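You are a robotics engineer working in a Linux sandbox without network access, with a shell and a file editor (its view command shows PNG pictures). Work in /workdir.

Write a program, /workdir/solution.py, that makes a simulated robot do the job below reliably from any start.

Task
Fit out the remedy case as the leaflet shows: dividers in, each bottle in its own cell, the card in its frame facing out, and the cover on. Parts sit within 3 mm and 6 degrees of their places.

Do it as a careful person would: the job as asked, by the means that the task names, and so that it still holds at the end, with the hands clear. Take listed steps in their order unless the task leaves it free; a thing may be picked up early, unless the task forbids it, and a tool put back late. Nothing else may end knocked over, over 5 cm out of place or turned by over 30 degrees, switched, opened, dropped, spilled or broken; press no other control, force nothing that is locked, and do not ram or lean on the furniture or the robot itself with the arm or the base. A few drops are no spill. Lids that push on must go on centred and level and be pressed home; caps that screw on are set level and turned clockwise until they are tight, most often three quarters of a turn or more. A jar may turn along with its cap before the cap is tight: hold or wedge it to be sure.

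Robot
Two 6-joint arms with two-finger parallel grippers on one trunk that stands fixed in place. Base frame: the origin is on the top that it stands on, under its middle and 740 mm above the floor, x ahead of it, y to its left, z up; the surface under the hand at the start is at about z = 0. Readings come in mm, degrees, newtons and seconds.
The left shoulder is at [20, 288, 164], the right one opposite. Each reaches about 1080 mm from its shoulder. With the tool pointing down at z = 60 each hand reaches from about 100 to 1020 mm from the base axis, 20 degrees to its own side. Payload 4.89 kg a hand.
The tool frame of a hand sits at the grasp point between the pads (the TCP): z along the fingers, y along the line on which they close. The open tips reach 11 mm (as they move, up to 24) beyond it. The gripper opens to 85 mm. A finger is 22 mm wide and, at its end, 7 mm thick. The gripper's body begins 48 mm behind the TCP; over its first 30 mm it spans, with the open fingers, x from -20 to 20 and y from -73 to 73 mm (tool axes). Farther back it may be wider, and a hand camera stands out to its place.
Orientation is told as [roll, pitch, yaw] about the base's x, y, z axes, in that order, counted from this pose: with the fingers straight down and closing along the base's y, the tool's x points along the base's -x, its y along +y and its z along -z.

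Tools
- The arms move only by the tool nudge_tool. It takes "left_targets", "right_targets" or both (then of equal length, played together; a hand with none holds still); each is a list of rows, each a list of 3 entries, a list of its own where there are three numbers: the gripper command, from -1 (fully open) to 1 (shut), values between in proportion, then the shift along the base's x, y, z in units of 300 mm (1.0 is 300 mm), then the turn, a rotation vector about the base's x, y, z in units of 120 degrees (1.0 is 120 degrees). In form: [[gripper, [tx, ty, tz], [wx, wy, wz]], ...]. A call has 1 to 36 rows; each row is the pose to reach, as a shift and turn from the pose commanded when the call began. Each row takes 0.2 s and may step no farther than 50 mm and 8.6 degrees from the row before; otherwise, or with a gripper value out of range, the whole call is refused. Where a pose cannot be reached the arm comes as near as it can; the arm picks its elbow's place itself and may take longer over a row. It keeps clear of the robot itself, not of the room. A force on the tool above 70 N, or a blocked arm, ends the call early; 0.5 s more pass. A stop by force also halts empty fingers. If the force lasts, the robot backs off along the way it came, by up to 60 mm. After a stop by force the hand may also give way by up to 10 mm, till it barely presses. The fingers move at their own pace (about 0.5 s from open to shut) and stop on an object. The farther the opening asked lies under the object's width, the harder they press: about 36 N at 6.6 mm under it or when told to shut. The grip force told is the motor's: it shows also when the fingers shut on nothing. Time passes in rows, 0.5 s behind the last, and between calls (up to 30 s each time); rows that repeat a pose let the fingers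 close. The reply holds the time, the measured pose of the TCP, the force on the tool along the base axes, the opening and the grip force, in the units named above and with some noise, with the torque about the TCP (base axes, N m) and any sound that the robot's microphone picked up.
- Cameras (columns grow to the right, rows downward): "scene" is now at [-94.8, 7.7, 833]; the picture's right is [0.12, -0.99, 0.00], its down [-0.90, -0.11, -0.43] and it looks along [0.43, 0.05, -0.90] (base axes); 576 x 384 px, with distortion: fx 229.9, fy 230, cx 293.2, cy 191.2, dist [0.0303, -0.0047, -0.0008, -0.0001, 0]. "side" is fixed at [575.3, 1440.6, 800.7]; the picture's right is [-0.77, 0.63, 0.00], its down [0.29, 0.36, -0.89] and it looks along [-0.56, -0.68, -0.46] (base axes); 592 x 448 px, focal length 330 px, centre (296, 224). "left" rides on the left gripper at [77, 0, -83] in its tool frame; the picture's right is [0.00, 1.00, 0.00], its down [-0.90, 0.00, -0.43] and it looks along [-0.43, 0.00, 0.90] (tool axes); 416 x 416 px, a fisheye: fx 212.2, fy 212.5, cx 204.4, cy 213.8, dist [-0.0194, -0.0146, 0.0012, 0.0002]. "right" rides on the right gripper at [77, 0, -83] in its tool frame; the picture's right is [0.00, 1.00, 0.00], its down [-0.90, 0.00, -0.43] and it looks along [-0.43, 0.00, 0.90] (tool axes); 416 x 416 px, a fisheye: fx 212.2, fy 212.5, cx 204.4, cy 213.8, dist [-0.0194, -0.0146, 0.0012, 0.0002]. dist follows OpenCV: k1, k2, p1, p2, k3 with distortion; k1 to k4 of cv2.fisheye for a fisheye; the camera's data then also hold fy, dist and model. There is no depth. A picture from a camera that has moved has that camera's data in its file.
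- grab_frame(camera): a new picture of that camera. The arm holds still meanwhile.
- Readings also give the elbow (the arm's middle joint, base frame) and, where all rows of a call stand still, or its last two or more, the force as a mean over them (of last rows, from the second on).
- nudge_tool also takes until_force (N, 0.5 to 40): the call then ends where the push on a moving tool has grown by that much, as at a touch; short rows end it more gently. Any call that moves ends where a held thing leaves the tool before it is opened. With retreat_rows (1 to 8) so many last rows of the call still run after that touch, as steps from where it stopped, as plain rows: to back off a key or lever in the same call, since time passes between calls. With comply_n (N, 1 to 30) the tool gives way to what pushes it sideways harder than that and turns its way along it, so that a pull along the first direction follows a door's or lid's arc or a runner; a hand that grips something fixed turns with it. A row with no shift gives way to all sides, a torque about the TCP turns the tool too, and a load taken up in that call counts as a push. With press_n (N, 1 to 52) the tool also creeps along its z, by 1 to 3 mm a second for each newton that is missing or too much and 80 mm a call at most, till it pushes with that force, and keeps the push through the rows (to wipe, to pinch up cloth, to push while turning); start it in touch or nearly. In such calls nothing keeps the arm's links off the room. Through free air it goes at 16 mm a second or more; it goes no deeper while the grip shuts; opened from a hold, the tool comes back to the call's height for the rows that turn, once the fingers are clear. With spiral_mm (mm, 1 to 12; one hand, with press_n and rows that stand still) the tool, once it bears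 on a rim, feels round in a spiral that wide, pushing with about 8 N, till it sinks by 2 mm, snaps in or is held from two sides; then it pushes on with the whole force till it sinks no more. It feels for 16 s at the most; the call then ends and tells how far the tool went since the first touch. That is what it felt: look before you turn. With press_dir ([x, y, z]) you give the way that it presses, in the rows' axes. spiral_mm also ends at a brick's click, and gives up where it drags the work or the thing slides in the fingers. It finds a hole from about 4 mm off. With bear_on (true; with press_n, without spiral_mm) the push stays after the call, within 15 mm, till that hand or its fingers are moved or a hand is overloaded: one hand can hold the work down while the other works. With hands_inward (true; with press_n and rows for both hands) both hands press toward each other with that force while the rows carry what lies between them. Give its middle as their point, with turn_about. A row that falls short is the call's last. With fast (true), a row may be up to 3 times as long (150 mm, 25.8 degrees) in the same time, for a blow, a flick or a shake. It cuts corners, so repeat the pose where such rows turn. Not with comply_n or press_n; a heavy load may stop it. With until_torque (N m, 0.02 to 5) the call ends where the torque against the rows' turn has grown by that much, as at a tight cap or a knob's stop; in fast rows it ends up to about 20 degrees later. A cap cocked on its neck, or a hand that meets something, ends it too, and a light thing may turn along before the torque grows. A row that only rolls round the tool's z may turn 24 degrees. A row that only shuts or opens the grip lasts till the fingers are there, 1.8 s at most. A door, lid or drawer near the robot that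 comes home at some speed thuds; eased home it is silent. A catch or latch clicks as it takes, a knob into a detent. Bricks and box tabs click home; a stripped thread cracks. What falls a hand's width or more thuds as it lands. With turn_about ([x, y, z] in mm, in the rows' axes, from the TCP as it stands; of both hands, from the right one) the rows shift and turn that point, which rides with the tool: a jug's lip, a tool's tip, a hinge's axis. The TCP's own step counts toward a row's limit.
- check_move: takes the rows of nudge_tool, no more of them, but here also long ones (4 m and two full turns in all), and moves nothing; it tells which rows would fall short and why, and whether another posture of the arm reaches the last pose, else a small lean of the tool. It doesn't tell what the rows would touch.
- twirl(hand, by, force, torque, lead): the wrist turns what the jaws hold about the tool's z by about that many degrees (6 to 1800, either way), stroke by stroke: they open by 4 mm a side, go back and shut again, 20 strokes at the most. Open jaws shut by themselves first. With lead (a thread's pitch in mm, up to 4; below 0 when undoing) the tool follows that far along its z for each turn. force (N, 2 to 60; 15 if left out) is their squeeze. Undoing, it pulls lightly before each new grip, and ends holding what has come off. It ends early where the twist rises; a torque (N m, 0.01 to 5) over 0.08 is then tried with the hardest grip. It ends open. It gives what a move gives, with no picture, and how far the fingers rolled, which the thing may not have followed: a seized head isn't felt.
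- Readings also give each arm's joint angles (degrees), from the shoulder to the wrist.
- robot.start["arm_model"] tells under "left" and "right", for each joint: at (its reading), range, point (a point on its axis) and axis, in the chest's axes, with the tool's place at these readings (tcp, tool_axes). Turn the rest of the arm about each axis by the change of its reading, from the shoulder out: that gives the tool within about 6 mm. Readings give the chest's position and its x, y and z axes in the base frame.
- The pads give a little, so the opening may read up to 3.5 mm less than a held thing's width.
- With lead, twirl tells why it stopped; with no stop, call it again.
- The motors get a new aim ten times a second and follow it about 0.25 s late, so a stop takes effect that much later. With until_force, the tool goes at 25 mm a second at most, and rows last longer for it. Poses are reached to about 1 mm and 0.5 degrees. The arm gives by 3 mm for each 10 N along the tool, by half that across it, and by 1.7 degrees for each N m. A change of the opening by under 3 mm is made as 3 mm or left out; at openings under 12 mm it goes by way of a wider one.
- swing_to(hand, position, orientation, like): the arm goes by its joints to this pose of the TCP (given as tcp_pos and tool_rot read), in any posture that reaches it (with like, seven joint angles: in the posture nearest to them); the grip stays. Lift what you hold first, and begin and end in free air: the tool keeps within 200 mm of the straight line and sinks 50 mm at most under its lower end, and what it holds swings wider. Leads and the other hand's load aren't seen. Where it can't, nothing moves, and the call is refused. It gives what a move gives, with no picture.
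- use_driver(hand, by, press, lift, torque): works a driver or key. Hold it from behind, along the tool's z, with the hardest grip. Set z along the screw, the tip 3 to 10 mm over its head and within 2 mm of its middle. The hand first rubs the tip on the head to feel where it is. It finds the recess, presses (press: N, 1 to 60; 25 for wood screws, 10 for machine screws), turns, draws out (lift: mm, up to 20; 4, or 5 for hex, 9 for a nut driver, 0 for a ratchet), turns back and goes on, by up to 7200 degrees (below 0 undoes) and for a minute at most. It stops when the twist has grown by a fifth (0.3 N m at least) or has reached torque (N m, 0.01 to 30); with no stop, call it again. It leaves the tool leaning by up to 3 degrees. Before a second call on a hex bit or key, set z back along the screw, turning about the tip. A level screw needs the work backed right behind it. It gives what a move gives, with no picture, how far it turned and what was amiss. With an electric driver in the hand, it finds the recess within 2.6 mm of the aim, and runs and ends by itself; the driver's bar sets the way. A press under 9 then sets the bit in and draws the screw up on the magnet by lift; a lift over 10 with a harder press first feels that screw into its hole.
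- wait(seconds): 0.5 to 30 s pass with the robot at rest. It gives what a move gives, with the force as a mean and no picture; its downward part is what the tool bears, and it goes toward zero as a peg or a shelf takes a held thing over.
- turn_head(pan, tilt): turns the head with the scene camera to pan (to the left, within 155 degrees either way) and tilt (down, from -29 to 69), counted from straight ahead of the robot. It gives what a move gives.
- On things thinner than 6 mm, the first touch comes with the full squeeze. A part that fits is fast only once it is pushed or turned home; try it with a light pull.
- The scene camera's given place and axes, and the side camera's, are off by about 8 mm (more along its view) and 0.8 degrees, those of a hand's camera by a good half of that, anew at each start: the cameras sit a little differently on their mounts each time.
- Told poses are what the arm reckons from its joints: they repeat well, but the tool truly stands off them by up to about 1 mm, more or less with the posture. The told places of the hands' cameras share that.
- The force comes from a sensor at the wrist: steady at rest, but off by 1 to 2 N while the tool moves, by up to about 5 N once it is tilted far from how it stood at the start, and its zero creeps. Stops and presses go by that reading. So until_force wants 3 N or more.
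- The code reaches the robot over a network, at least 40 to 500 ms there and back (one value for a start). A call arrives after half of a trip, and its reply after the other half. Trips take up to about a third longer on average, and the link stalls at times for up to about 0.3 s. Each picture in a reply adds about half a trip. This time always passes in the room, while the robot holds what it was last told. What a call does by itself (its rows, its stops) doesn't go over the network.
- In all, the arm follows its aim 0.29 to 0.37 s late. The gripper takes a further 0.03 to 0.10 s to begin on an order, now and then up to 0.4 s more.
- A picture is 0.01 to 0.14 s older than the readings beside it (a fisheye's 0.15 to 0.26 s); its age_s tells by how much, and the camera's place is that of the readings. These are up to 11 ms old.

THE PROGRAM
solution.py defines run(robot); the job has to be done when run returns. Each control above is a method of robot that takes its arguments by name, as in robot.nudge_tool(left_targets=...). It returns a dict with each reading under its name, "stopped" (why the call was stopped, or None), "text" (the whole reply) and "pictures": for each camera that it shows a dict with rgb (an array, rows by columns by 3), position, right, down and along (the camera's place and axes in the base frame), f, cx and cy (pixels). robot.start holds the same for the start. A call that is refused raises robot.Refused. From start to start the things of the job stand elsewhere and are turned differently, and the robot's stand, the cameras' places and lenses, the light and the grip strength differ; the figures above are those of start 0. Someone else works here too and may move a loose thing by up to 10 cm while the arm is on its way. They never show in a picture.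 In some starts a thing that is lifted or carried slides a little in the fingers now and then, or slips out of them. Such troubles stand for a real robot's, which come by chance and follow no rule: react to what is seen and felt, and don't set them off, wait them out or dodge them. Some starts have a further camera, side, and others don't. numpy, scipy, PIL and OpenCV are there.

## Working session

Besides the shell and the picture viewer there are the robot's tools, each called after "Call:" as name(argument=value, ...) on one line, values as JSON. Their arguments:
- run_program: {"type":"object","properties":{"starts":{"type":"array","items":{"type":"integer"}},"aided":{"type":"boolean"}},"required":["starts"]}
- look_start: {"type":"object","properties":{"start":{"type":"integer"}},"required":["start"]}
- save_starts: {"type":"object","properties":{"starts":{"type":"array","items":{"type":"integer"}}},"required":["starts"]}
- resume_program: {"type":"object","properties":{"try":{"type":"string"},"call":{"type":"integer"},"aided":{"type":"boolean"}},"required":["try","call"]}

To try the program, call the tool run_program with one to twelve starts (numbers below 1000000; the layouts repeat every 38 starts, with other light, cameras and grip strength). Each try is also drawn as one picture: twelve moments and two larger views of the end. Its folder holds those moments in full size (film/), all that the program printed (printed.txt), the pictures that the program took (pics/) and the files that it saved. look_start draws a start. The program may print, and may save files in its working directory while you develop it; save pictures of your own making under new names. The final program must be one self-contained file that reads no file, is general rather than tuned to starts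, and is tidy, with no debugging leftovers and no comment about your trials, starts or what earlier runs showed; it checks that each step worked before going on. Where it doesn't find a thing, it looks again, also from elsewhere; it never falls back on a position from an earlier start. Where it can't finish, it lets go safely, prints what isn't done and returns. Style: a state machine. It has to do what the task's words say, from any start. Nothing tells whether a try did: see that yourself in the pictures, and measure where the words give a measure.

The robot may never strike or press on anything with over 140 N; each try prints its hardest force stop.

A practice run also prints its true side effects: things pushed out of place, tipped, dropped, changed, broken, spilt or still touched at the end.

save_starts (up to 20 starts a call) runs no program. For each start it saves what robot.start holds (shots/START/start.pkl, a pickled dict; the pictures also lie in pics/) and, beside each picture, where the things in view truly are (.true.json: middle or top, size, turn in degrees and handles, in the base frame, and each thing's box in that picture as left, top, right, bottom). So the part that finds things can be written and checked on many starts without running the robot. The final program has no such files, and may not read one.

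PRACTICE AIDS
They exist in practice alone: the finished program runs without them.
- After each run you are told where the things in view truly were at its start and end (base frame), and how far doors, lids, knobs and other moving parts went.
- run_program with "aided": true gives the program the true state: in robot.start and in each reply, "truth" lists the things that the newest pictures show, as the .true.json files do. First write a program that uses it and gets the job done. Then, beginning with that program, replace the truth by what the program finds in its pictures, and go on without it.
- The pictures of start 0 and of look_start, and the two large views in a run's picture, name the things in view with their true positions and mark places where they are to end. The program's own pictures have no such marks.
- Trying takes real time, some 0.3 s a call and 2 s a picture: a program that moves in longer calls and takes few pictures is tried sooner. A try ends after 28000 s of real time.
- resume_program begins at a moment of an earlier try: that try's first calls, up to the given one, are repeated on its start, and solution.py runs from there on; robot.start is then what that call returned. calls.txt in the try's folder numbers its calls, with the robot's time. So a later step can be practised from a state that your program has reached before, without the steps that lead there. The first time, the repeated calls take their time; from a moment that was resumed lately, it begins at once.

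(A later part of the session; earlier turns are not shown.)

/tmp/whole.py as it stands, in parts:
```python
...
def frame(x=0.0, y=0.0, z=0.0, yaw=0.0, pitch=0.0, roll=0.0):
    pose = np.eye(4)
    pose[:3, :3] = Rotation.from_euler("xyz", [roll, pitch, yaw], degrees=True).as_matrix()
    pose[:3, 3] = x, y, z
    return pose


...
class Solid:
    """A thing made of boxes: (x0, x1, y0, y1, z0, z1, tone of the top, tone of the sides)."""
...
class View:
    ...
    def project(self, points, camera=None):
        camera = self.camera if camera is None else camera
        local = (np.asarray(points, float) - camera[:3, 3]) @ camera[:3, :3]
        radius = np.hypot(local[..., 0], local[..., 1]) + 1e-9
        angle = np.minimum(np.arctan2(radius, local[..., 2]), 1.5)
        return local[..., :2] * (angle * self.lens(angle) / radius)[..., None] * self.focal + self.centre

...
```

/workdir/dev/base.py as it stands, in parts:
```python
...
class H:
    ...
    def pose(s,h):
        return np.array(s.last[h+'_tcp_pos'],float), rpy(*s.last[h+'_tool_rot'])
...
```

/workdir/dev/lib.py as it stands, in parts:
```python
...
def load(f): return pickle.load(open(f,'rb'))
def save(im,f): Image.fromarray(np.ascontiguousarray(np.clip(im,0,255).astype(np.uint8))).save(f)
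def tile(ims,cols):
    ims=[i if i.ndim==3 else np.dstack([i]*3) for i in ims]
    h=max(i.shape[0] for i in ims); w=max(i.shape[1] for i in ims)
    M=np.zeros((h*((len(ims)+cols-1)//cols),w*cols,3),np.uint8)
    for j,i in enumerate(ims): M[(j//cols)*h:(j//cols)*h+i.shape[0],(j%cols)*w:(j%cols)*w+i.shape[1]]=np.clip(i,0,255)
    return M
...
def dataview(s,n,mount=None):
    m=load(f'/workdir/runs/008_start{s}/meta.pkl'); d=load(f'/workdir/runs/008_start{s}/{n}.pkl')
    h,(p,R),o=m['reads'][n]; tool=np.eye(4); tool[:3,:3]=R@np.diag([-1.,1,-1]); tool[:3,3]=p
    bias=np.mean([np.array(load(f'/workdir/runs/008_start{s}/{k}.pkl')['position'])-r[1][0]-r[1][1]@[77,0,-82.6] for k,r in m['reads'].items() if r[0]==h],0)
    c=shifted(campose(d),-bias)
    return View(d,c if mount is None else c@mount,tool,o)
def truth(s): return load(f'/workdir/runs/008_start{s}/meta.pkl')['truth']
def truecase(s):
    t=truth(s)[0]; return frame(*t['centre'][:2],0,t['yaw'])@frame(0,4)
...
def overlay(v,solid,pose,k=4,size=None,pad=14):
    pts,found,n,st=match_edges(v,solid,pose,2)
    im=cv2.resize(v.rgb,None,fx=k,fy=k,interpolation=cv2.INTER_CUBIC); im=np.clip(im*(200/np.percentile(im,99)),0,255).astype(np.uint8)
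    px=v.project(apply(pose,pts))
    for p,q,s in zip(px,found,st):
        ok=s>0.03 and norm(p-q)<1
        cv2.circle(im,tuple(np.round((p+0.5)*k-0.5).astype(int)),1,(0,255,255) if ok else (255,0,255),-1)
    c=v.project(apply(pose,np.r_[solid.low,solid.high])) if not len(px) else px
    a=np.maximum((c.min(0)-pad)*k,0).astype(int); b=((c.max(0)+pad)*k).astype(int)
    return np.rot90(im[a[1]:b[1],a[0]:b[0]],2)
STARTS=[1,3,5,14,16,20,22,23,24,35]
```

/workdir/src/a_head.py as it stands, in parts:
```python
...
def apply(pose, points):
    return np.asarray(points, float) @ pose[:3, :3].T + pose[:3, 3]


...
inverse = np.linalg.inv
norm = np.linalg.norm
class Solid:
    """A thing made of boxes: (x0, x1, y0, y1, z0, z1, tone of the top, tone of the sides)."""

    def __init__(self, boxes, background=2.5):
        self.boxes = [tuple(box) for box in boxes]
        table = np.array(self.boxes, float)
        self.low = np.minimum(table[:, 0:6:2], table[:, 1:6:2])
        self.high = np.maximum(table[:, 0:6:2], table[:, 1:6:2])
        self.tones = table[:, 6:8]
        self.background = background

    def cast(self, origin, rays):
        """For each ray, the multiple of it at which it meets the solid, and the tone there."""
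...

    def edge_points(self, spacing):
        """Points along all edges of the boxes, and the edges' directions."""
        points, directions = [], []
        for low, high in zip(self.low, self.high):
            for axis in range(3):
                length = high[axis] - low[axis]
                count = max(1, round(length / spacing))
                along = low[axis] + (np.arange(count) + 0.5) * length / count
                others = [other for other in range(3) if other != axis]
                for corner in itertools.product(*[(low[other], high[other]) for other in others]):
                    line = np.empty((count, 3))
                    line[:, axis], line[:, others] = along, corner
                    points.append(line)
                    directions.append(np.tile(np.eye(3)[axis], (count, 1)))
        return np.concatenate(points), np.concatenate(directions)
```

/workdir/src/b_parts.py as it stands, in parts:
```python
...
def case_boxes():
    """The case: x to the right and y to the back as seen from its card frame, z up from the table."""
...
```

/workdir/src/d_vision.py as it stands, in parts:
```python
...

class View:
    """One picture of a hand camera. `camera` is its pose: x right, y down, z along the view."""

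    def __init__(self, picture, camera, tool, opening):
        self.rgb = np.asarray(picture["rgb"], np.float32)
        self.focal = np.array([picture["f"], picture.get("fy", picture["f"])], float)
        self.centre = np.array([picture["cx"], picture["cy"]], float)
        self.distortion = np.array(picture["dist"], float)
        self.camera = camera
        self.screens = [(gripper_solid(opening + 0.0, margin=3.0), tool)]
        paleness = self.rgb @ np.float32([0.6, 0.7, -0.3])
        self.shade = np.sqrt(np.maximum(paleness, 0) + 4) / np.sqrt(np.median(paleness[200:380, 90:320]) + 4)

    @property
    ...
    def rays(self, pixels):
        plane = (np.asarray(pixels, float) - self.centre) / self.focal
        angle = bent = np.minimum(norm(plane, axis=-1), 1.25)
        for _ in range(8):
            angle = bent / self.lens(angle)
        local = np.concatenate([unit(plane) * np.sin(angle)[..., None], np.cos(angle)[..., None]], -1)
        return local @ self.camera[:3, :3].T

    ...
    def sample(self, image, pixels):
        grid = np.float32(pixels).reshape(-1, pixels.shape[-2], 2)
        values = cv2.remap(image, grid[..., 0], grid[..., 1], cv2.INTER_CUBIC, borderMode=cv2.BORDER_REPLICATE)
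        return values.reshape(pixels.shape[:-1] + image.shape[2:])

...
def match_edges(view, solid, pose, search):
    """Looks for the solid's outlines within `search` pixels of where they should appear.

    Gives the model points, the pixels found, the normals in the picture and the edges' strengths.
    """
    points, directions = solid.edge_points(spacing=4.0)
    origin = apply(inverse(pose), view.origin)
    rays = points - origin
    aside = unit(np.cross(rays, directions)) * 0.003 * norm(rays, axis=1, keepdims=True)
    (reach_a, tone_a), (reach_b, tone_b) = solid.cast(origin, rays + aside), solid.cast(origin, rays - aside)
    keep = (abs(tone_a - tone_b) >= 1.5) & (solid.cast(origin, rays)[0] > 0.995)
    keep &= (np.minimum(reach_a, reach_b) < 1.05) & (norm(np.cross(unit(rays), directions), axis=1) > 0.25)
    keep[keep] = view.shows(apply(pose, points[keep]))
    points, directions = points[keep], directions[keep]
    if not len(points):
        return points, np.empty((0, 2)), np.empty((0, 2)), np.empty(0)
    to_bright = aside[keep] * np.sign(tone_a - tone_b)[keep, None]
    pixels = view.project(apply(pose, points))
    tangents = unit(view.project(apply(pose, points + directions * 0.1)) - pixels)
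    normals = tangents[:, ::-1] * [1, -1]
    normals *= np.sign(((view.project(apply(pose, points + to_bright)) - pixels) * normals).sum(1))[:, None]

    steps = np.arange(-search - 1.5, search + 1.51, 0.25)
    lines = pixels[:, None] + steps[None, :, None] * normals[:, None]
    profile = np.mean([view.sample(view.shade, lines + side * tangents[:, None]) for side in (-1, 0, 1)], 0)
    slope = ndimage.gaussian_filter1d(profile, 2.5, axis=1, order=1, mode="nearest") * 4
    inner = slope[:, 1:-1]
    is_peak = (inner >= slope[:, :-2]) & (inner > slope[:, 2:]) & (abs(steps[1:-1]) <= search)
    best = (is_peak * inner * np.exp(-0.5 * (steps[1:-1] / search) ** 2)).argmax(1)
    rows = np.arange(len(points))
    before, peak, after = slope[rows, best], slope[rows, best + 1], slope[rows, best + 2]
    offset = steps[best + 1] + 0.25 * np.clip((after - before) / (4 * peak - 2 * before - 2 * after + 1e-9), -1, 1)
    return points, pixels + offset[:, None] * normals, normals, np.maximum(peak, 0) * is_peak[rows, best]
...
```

View /workdir/v/a.png

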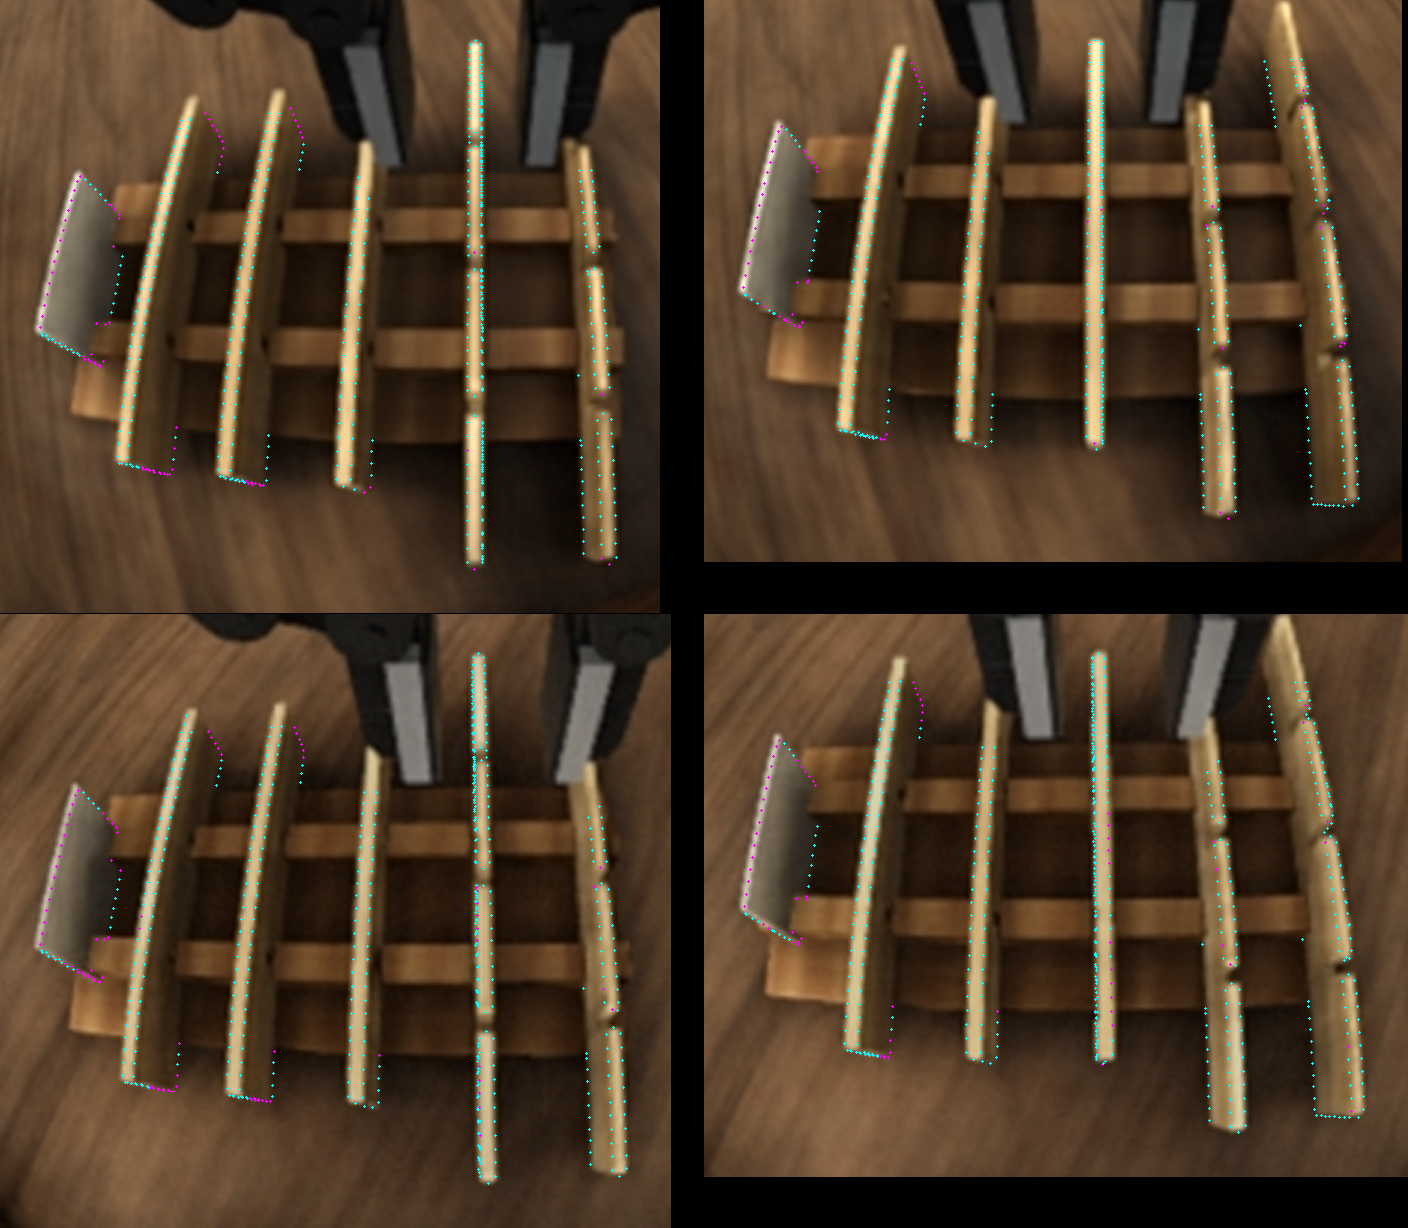

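```bash
cd /workdir/dev; cat > t10.py <<'E'
from lib import *
M=load('mounts.pkl'); ims=[]
for s in STARTS:
    T=truth(s); b=[t for t in T if 'bottle' in t['name']]
    for i,k in enumerate((1,5,8)):
        v=dataview(s,f'R_b{i}',M[s,'R']); c=np.array(b[k]['centre'])
        p=v.project(c).round().astype(int)
        im=v.rgb[max(p[1]-45,0):p[1]+45,max(p[0]-30,0):p[0]+30]
        ims.append(cv2.resize(np.rot90(im,2).copy(),(180,270),interpolation=cv2.INTER_CUBIC))
    print(s,*[np.median(dataview(s,n).rgb[200:380,90:320].reshape(-1,3),0) for n in('L_s0','L_s1','L_c0','L_r0','R_s0','R_s1','R_c0','R_b1')])
save(tile(ims,9),'../v/a.png')
E
python3 t10.py
```

```text
1 [105.  86.  67.] [87. 70. 56.] [82. 66. 51.] [81. 65. 46.] [84. 64. 47.] [88. 67. 48.] [73. 52. 38.] [75. 57. 45.]
3 [84. 59. 45.] [86. 62. 46.] [95. 68. 45.] [64. 54. 49.] [82. 63. 48.] [91. 68. 51.] [91. 71. 49.] [66. 52. 42.]
5 [81. 58. 38.] [73. 53. 37.] [64. 48. 33.] [49. 36. 23.] [76. 55. 39.] [68. 50. 36.] [63. 48. 34.] [30. 21. 19.]
14 [96. 74. 54.] [99. 74. 55.] [104.  81.  59.] [57. 46. 41.] [86. 67. 49.] [85. 66. 48.] [113.  89.  66.] [84. 68. 51.]
16 [111.  85.  60.] [106.  82.  59.] [117.  91.  70.] [74. 51. 41.] [147. 114.  84.] [135. 102.  77.] [138. 110.  87.] [81. 53. 44.]
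20 [76. 53. 37.] [65. 45. 32.] [73. 51. 35.] [54. 36. 24.] [76. 56. 40.] [70. 52. 38.] [82. 62. 44.] [86. 62. 43.]
22 [105.  80.  55.] [104.  77.  55.] [101.  77.  50.] [73. 52. 32.] [83. 63. 42.] [78. 58. 40.] [78. 60. 38.] [82. 62. 41.]
23 [94. 69. 51.] [79. 58. 44.] [75. 54. 40.] [69. 52. 38.] [77. 58. 45.] [66. 51. 39.] [59. 43. 32.] [37. 28. 27.]
24 [106.  78.  52.] [88. 63. 45.] [106.  83.  60.] [52. 40. 34.] [116.  82.  57.] [103.  73.  49.] [108.  81.  59.] [84. 53. 41.]
35 [67.  52.  36.5] [61. 49. 36.] [60. 49. 36.] [36. 31. 23.] [69. 54. 39.] [77. 61. 47.] [66. 52. 38.] [44. 38. 28.]
```

View /workdir/v/a.png

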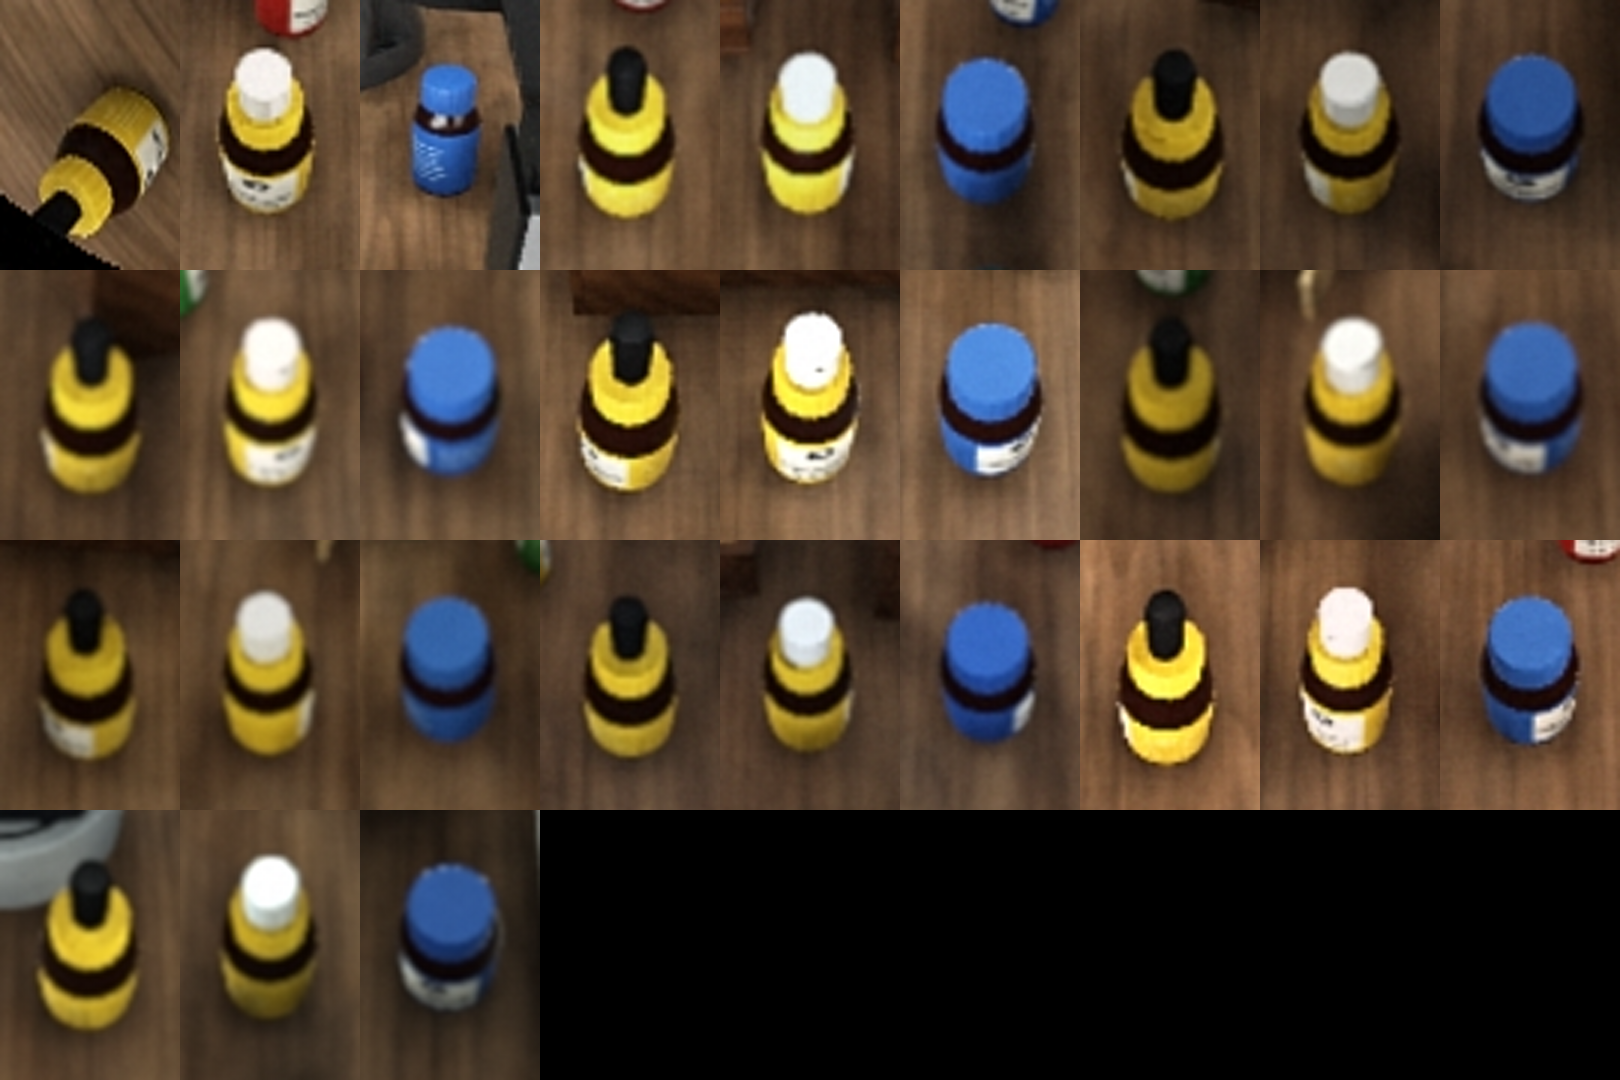

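```bash
cd /workdir/src; python3 - <<'E'
s=open('a_head.py').read()
s=s.replace('''    def edge_points(self, spacing):
        """Points along all edges of the boxes, and the edges' directions."""
        points, directions = [], []
        for low, high in zip(self.low, self.high):
            for axis in range(3):
                length = high[axis] - low[axis]
                count = max(1, round(length / spacing))
                along = low[axis] + (np.arange(count) + 0.5) * length / count
                others = [other for other in range(3) if other != axis]
                for corner in itertools.product(*[(low[other], high[other]) for other in others]):
                    line = np.empty((count, 3))
                    line[:, axis], line[:, others] = along, corner
                    points.append(line)
                    directions.append(np.tile(np.eye(3)[axis], (count, 1)))
        return np.concatenate(points), np.concatenate(directions)

''','''    def outline(self, origin):
        """Points along all edges of the boxes, and the edges' directions."""
        points, directions = [], []
        for low, high in zip(self.low, self.high):
            for axis in range(3):
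                length = high[axis] - low[axis]
                count = max(2 if length > 3 else 1, round(length / 4))
                along = low[axis] + (np.arange(count) + 0.5) * length / count
                others = [other for other in range(3) if other != axis]
                for corner in itertools.product(*[(low[other], high[other]) for other in others]):
                    line = np.empty((count, 3))
                    line[:, axis], line[:, others] = along, corner
                    points.append(line)
                    directions.append(np.tile(np.eye(3)[axis], (count, 1)))
        return np.concatenate(points), np.concatenate(directions)


class Lathe:
    """A thing made of cylinders round its z axis: (radius, z0, z1, tone), seen by its colour."""

    def __init__(self, cylinders, colour):
        self.radii, self.bottoms, self.tops, self.tones = np.array(cylinders, float).T
        self.colour = colour

    def meet(self, origin, rays):
        """For each ray, the multiple of it at which it meets the thing, and which cylinder."""
        flat = np.maximum((rays[:, :2] ** 2).sum(1), 1e-12)[:, None]
        nearest = -(rays[:, :2] @ origin[:2])[:, None] / flat
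        with np.errstate(divide="ignore", invalid="ignore"):
            half = np.sqrt(nearest ** 2 - (origin[:2] @ origin[:2] - self.radii ** 2) / flat)
            first, second = (self.bottoms - origin[2]) / rays[:, 2:], (self.tops - origin[2]) / rays[:, 2:]
        enter = np.maximum(nearest - half, np.minimum(first, second))
        leave = np.minimum(nearest + half, np.maximum(first, second))
        enter = np.where((enter <= leave) & (enter > 0), enter, np.inf)
        return enter.min(1), enter.argmin(1)

    def cast(self, origin, rays):
        reach, cylinder = self.meet(origin, rays)
        return reach, np.where(np.isfinite(reach), self.tones[cylinder], 0.0)

    def outline(self, origin):
        """Points along the cylinders' rims and along their sides as seen from origin."""
        points, directions = [], []
        bearing, distance = np.arctan2(origin[1], origin[0]), norm(origin[:2])
        for radius, bottom, top in zip(self.radii, self.bottoms, self.tops):
            angles = bearing + np.linspace(0, 2 * np.pi, 2 * round(radius * 1.2), endpoint=False)
            ring = np.c_[np.cos(angles), np.sin(angles), 0 * angles]
            points += [ring * radius + [0, 0, z] for z in (bottom, top)]
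            directions += [np.cross([0, 0, 1], ring)] * 2
            if distance > radius:
                heights = np.arange(bottom + 1.5, top, 3.0)
                for angle in bearing + np.arccos(radius / distance) * np.array([-1, 1]):
                    points.append(np.outer(heights, [0, 0, 1]) + radius * np.array([np.cos(angle), np.sin(angle), 0]))
                    directions.append(np.tile([0.0, 0, 1], (len(heights), 1)))
        return np.concatenate(points), np.concatenate(directions)

''')
s=s.replace('''    """A thing made of boxes: (x0, x1, y0, y1, z0, z1, tone of the top, tone of the sides)."""
''','''    """A thing made of boxes: (x0, x1, y0, y1, z0, z1, tone of the top, tone of the sides)."""

    colour = "pale"
''')
open('a_head.py','w').write(s)

s=open('b_parts.py').read()
s+='''DARK, WHITE, LABEL, COLLAR = 0.0, 0.5, 4.0, 5.0
PROFILES = {
    "dropper": [(17, 0, 4, DARK), (17, 4, 44, LABEL), (17, 44, 51, DARK), (13, 51, 56, DARK), (9, 56, 60, DARK),
                (12, 60, 76, COLLAR), (5.5, 76, 103, DARK)],
    "spray": [(16, 0, 4, DARK), (16, 4, 51, LABEL), (16, 51, 55, DARK), (12, 55, 62, DARK),
              (11.3, 62, 77, COLLAR), (8, 77, 93, WHITE)],
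    "pill": [(17.5, 0, 4, DARK), (17.5, 4, 41, LABEL), (17.5, 41, 46, DARK), (12, 46, 53, DARK),
             (13.3, 53, 70, COLLAR)],
}
# The leaflet's rows from the back to the front, each from left to right.
ROWS = [("dropper", ("red", "yellow", "blue", "green")),
        ("spray", ("green", "yellow", "red", "blue")),
        ("pill", ("blue", "green", "yellow", "red"))]


'''
open('b_parts.py','w').write(s)

s=open('d_vision.py').read()
s=s.replace('''        paleness = self.rgb @ np.float32([0.6, 0.7, -0.3])
        self.shade = np.sqrt(np.maximum(paleness, 0) + 4) / np.sqrt(np.median(paleness[200:380, 90:320]) + 4)
''','''        self.layers = colour_layers(self.rgb, table_colour)
''').replace("tool, opening):","tool, opening, table_colour):")
s=s.replace("solid.edge_points(spacing=4.0)","solid.outline(origin)").replace('''    points, directions = solid.outline(origin)
    origin = apply(inverse(pose), view.origin)
''','''    origin = apply(inverse(pose), view.origin)
    points, directions = solid.outline(origin)
''').replace("view.sample(view.shade, lines","view.sample(view.layers[solid.colour], lines")
s=s.replace('''class View:
''','''def ramp(values, start, end):
    return np.clip((values - start) / (end - start), 0, 1)


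def median_colour(picture):
    """The median colour of the part of a hand picture that the gripper leaves free."""
    return np.median(np.reshape(picture["rgb"][40:220, 90:326], (-1, 3)), axis=0)


def colour_layers(rgb, table_colour):
    """Splits a picture into layers by colour, with the wooden table as the reference for the light."""
    red, green, blue = np.moveaxis(rgb * np.float32([1.0, 0.75, 0.55] / table_colour), -1, 0)
    most, least = np.maximum.reduce([red, green, blue]), np.minimum.reduce([red, green, blue])
    excess = {"red": red - 2.0 * green - 0.1,
              "yellow": np.minimum(0.8 * red, 1.3 * green - 0.1 * red) - 1.5 * blue - 0.1,
              "green": np.minimum(2.0 * (green - red), 3.0 * (green - blue)) - 0.1,
              "blue": np.minimum(1.3 * (blue - red), 2.5 * (blue - green)) - 0.1}
    layers = {name: 0.6 * np.maximum(values, 0) for name, values in excess.items()}
    layers.update({"is " + name: ramp(values / (most + 0.3), 0.0, 0.2) for name, values in excess.items()})
    layers["is white"] = ramp(least, 0.6, 1.1) * ramp(least / (most + 0.01), 0.55, 0.72)
    layers["is dark"] = ramp(most, 0.9, 0.55)
    layers["pale"] = np.sqrt(np.maximum(0.62 * red + 0.72 * green - 0.3 * blue, 0) + 0.05)
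    return layers


class View:
''')
s=s.replace('''    normals *= np.sign(((view.project(apply(pose, points + to_bright)) - pixels) * normals).sum(1))[:, None]
''','''    normals *= np.sign(((view.project(apply(pose, points + to_bright)) - pixels) * normals).sum(1))[:, None]
    distinct = np.unique(np.round(np.c_[pixels / 2, normals]), axis=0, return_index=True)[1]
    points, pixels, tangents, normals = points[distinct], pixels[distinct], tangents[distinct], normals[distinct]
''')
open('d_vision.py','w').write(s)
s=open('../dev/lib.py').read()
s=s.replace("tool,o)","tool,o,np.mean([median_colour(load(f'/workdir/runs/008_start{s}/{n[0]}_s{i}.pkl')) for i in (0,1)],0))")
s=s.replace("c=v.project(apply(pose,np.r_[solid.low,solid.high])) if not len(px) else px","c=v.project(pose[None,:3,3]) if not len(px) else px")
open('../dev/lib.py','w').write(s)
E
cd ../dev; cat > t11.py <<'E'
from lib import *
M=load('mounts.pkl'); ims=[]
def show(v):
    L=v.layers
    im=np.zeros(v.rgb.shape); im+=60*(1-L['is dark'])[...,None]
    for n,c in (('red',(255,0,0)),('yellow',(255,255,0)),('green',(0,255,0)),('blue',(0,80,255)),('white',(255,255,255))):
        a=L['is '+n][...,None]; im=im*(1-a)+a*np.array(c)
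    return np.rot90(im,2)
for s,n in ((1,'R_s1'),(3,'R_s0'),(14,'R_s0'),(16,'R_s0'),(20,'L_s1'),(22,'R_s1'),(23,'R_s0'),(24,'R_s0'),(35,'R_s0'),(24,'R_b1'),(35,'L_c0'),(16,'R_c2')):
    v=dataview(s,n,M[s,n[0]]); ims+=[show(v)]
save(tile(ims,4),'../v/a.png')
E
python3 t11.py
```

```text
(no output)
```

View /workdir/v/a.png

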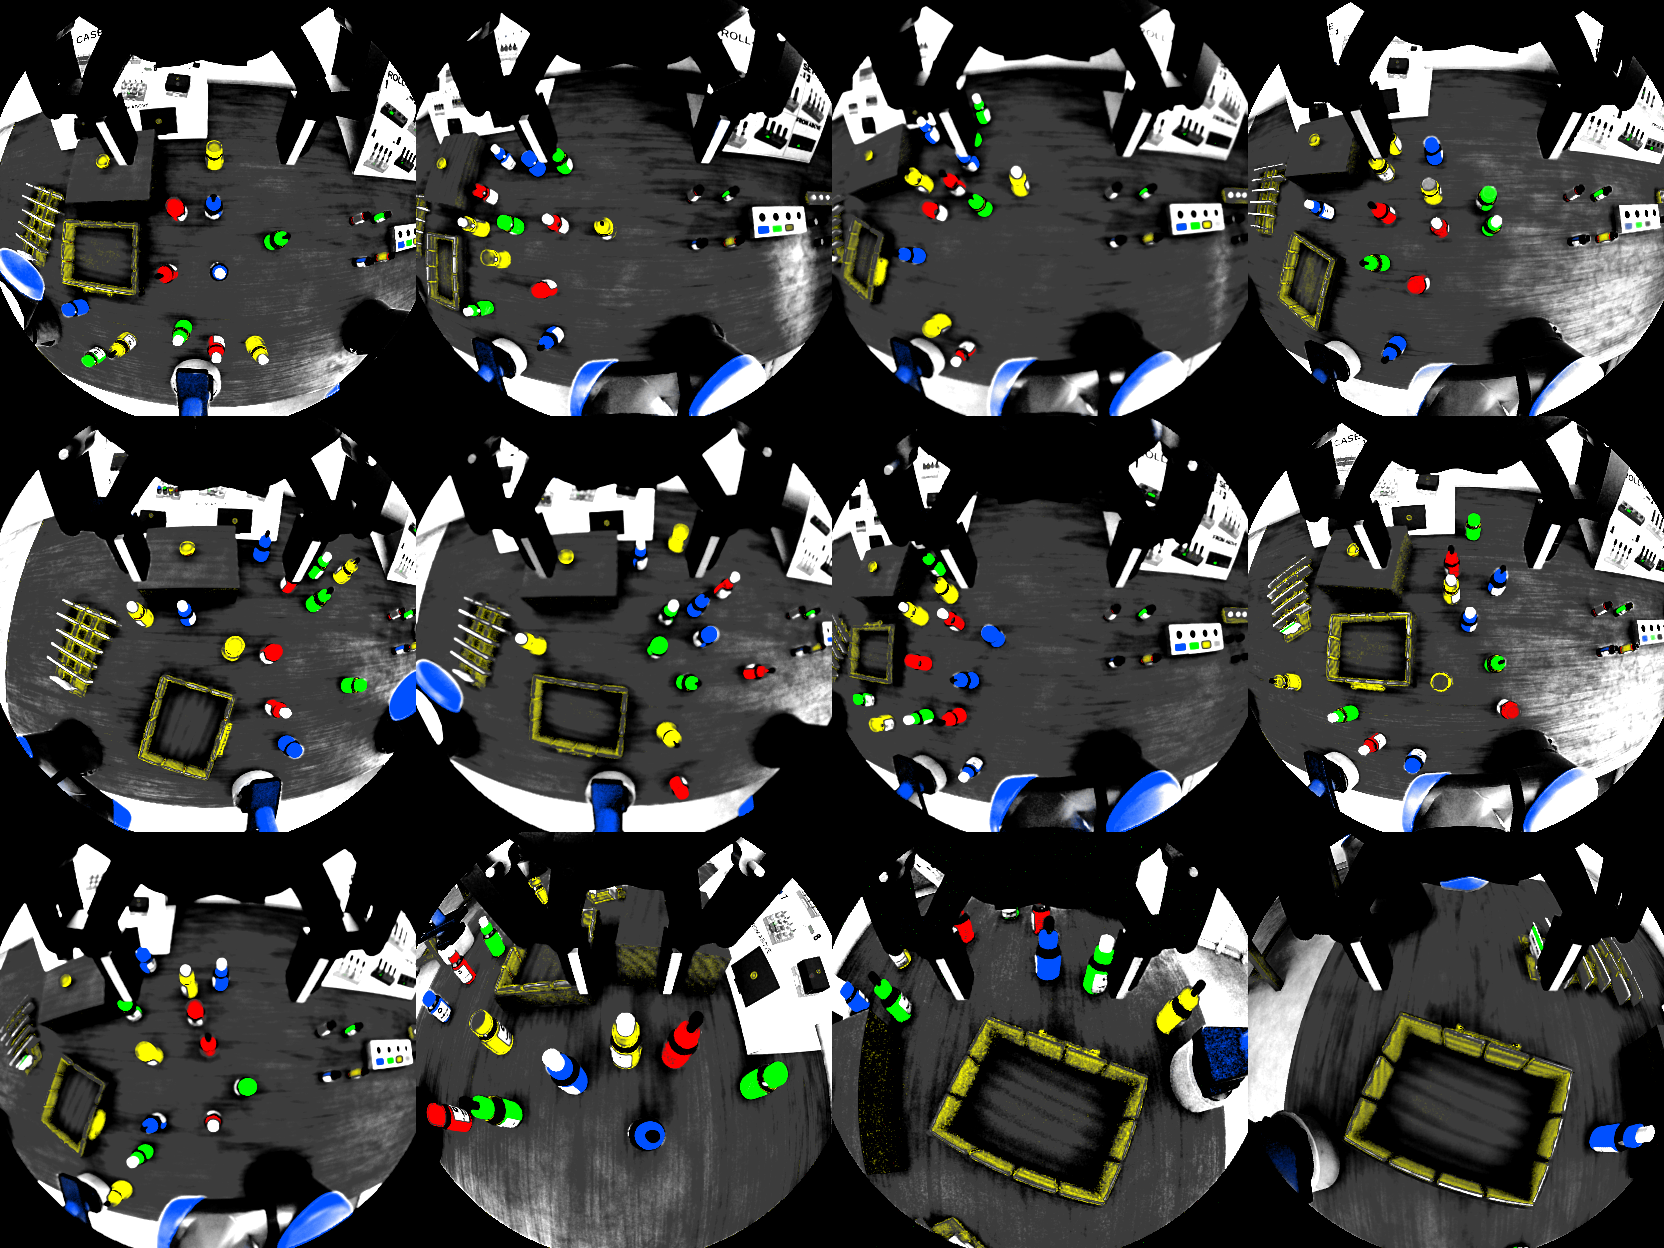

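```bash
cd /workdir/dev; cat > t12.py <<'E'
from lib import *
M=load('mounts.pkl')
kinds=['dropper']*4+['spray']*4+['pill']*2; cols=sum([list(r[1]) for r in ROWS],[])
S={}
def pix(v,solid,pose,tones):
    c=v.project(pose[:3,3]+[0,0,30]); g=np.stack(np.meshgrid(np.arange(416),np.arange(416)),-1); R=140 if isinstance(solid,Solid) else 60
    sel=(abs(g-c)<R).all(-1)&(norm(g-v.centre,axis=-1)<200)&(g[...,1]<270); b=inverse(pose)
    t=np.full(sel.shape,-1.); reach,tone=solid.cast(apply(b,v.origin),v.rays(g[sel])@b[:3,:3].T); t[sel]=np.where(np.isfinite(reach),tone,-1)
    return [v.rgb[ndimage.binary_erosion(t==k,iterations=1)] for k in tones]
case=Solid(case_boxes())
for s in STARTS:
    b=[t for t in truth(s) if 'bottle' in t['name']]
    for n in ('R_s0','R_s1','R_b1','R_b2','L_s1','L_c1','R_c1'):
        v=dataview(s,n,M[s,n[0]]); tc=np.mean([median_colour(load(f'/workdir/runs/008_start{s}/{n[0]}_s{i}.pkl')) for i in (0,1)],0)
        for t,k,c in zip(b,kinds,cols):
            P=frame(*t['centre'][:2])
            if norm(P[:2,3]-v.origin[:2])>170: continue
            x=pix(v,Lathe(PROFILES[k],c),P,(COLLAR,WHITE,DARK))
            for nm,a in zip((c,'white','dark'),x): S.setdefault(nm,[]).append(np.c_[a,np.tile(tc,(len(a),1))])
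        if n[2]=='c':
            x=pix(v,case,truecase(s),(5.0,4.0,1.5))
            for nm,a in zip(('pale','pale','walnut'),x): S.setdefault(nm,[]).append(np.c_[a,np.tile(tc,(len(a),1))][::5])
            a=v.rgb[20:60,120:300].reshape(-1,3)[::20]; S.setdefault('table',[]).append(np.c_[a,np.tile(tc,(len(a),1))])
C=dict(red=(255,0,0),yellow=(255,255,0),green=(0,255,0),blue=(0,120,255),white=(255,255,255),dark=(120,0,160),pale=(255,150,60),walnut=(140,60,30),table=(0,255,255))
im=np.zeros((700,1400,3),np.uint8)
for k in ('table','walnut','dark','white','pale','red','green','blue','yellow'):
    a=np.concatenate(S[k]); print(k,len(a),*np.percentile(a[:,:3],[5,50,95],axis=0))
    a=a[np.random.permutation(len(a))[:3000]]
    x=a[:,:3]; cast=a[:,3:]/np.array([1,.75,.55]); cast/=cast.mean(1,keepdims=True)
    for off,y in ((0,x),(700,x/cast)):
        r,g,b=(y+8).T
        for u,w in zip(np.log(r/g),np.log(g/b)): cv2.circle(im,(int(off+350+u*170),int(450-w*170)),1,C[k],-1)
for off in (0,700):
    for u in np.arange(-2,2.1,.5):
        for w in np.arange(-1.5,2.6,.5): cv2.drawMarker(im,(int(off+350+u*170),int(450-w*170)),(128,128,128),0,9 if u or w else 30)
save(im,'../v/a.png')
E
python3 t12.py
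```

```text
table 7200 [36. 32. 23.] [98. 74. 52.] [152. 120.  90.]
walnut 39493 [27. 16. 10.] [70. 45. 30.] [129.  86.  58.]
dark 29364 [9. 4. 0.] [24. 13.  8.] [67. 53. 43.]
white 11786 [149.   143.25 130.  ] [237. 238. 234.] [255. 255. 255.]
pale 9016 [53. 32. 15.] [101.  66.  35.] [206. 157. 104.]
red 5095 [84. 18. 13.] [129.  37.  30.] [206.  65.  55.]
green 10296 [27. 57. 21.] [ 64. 122.  57.] [118. 206. 112.]
blue 12229 [24. 43. 81.] [ 54.  97. 162.] [ 84. 143. 227.]
yellow 3931 [127. 105.  27.] [198. 168.  50.] [255. 238.  97.]
```

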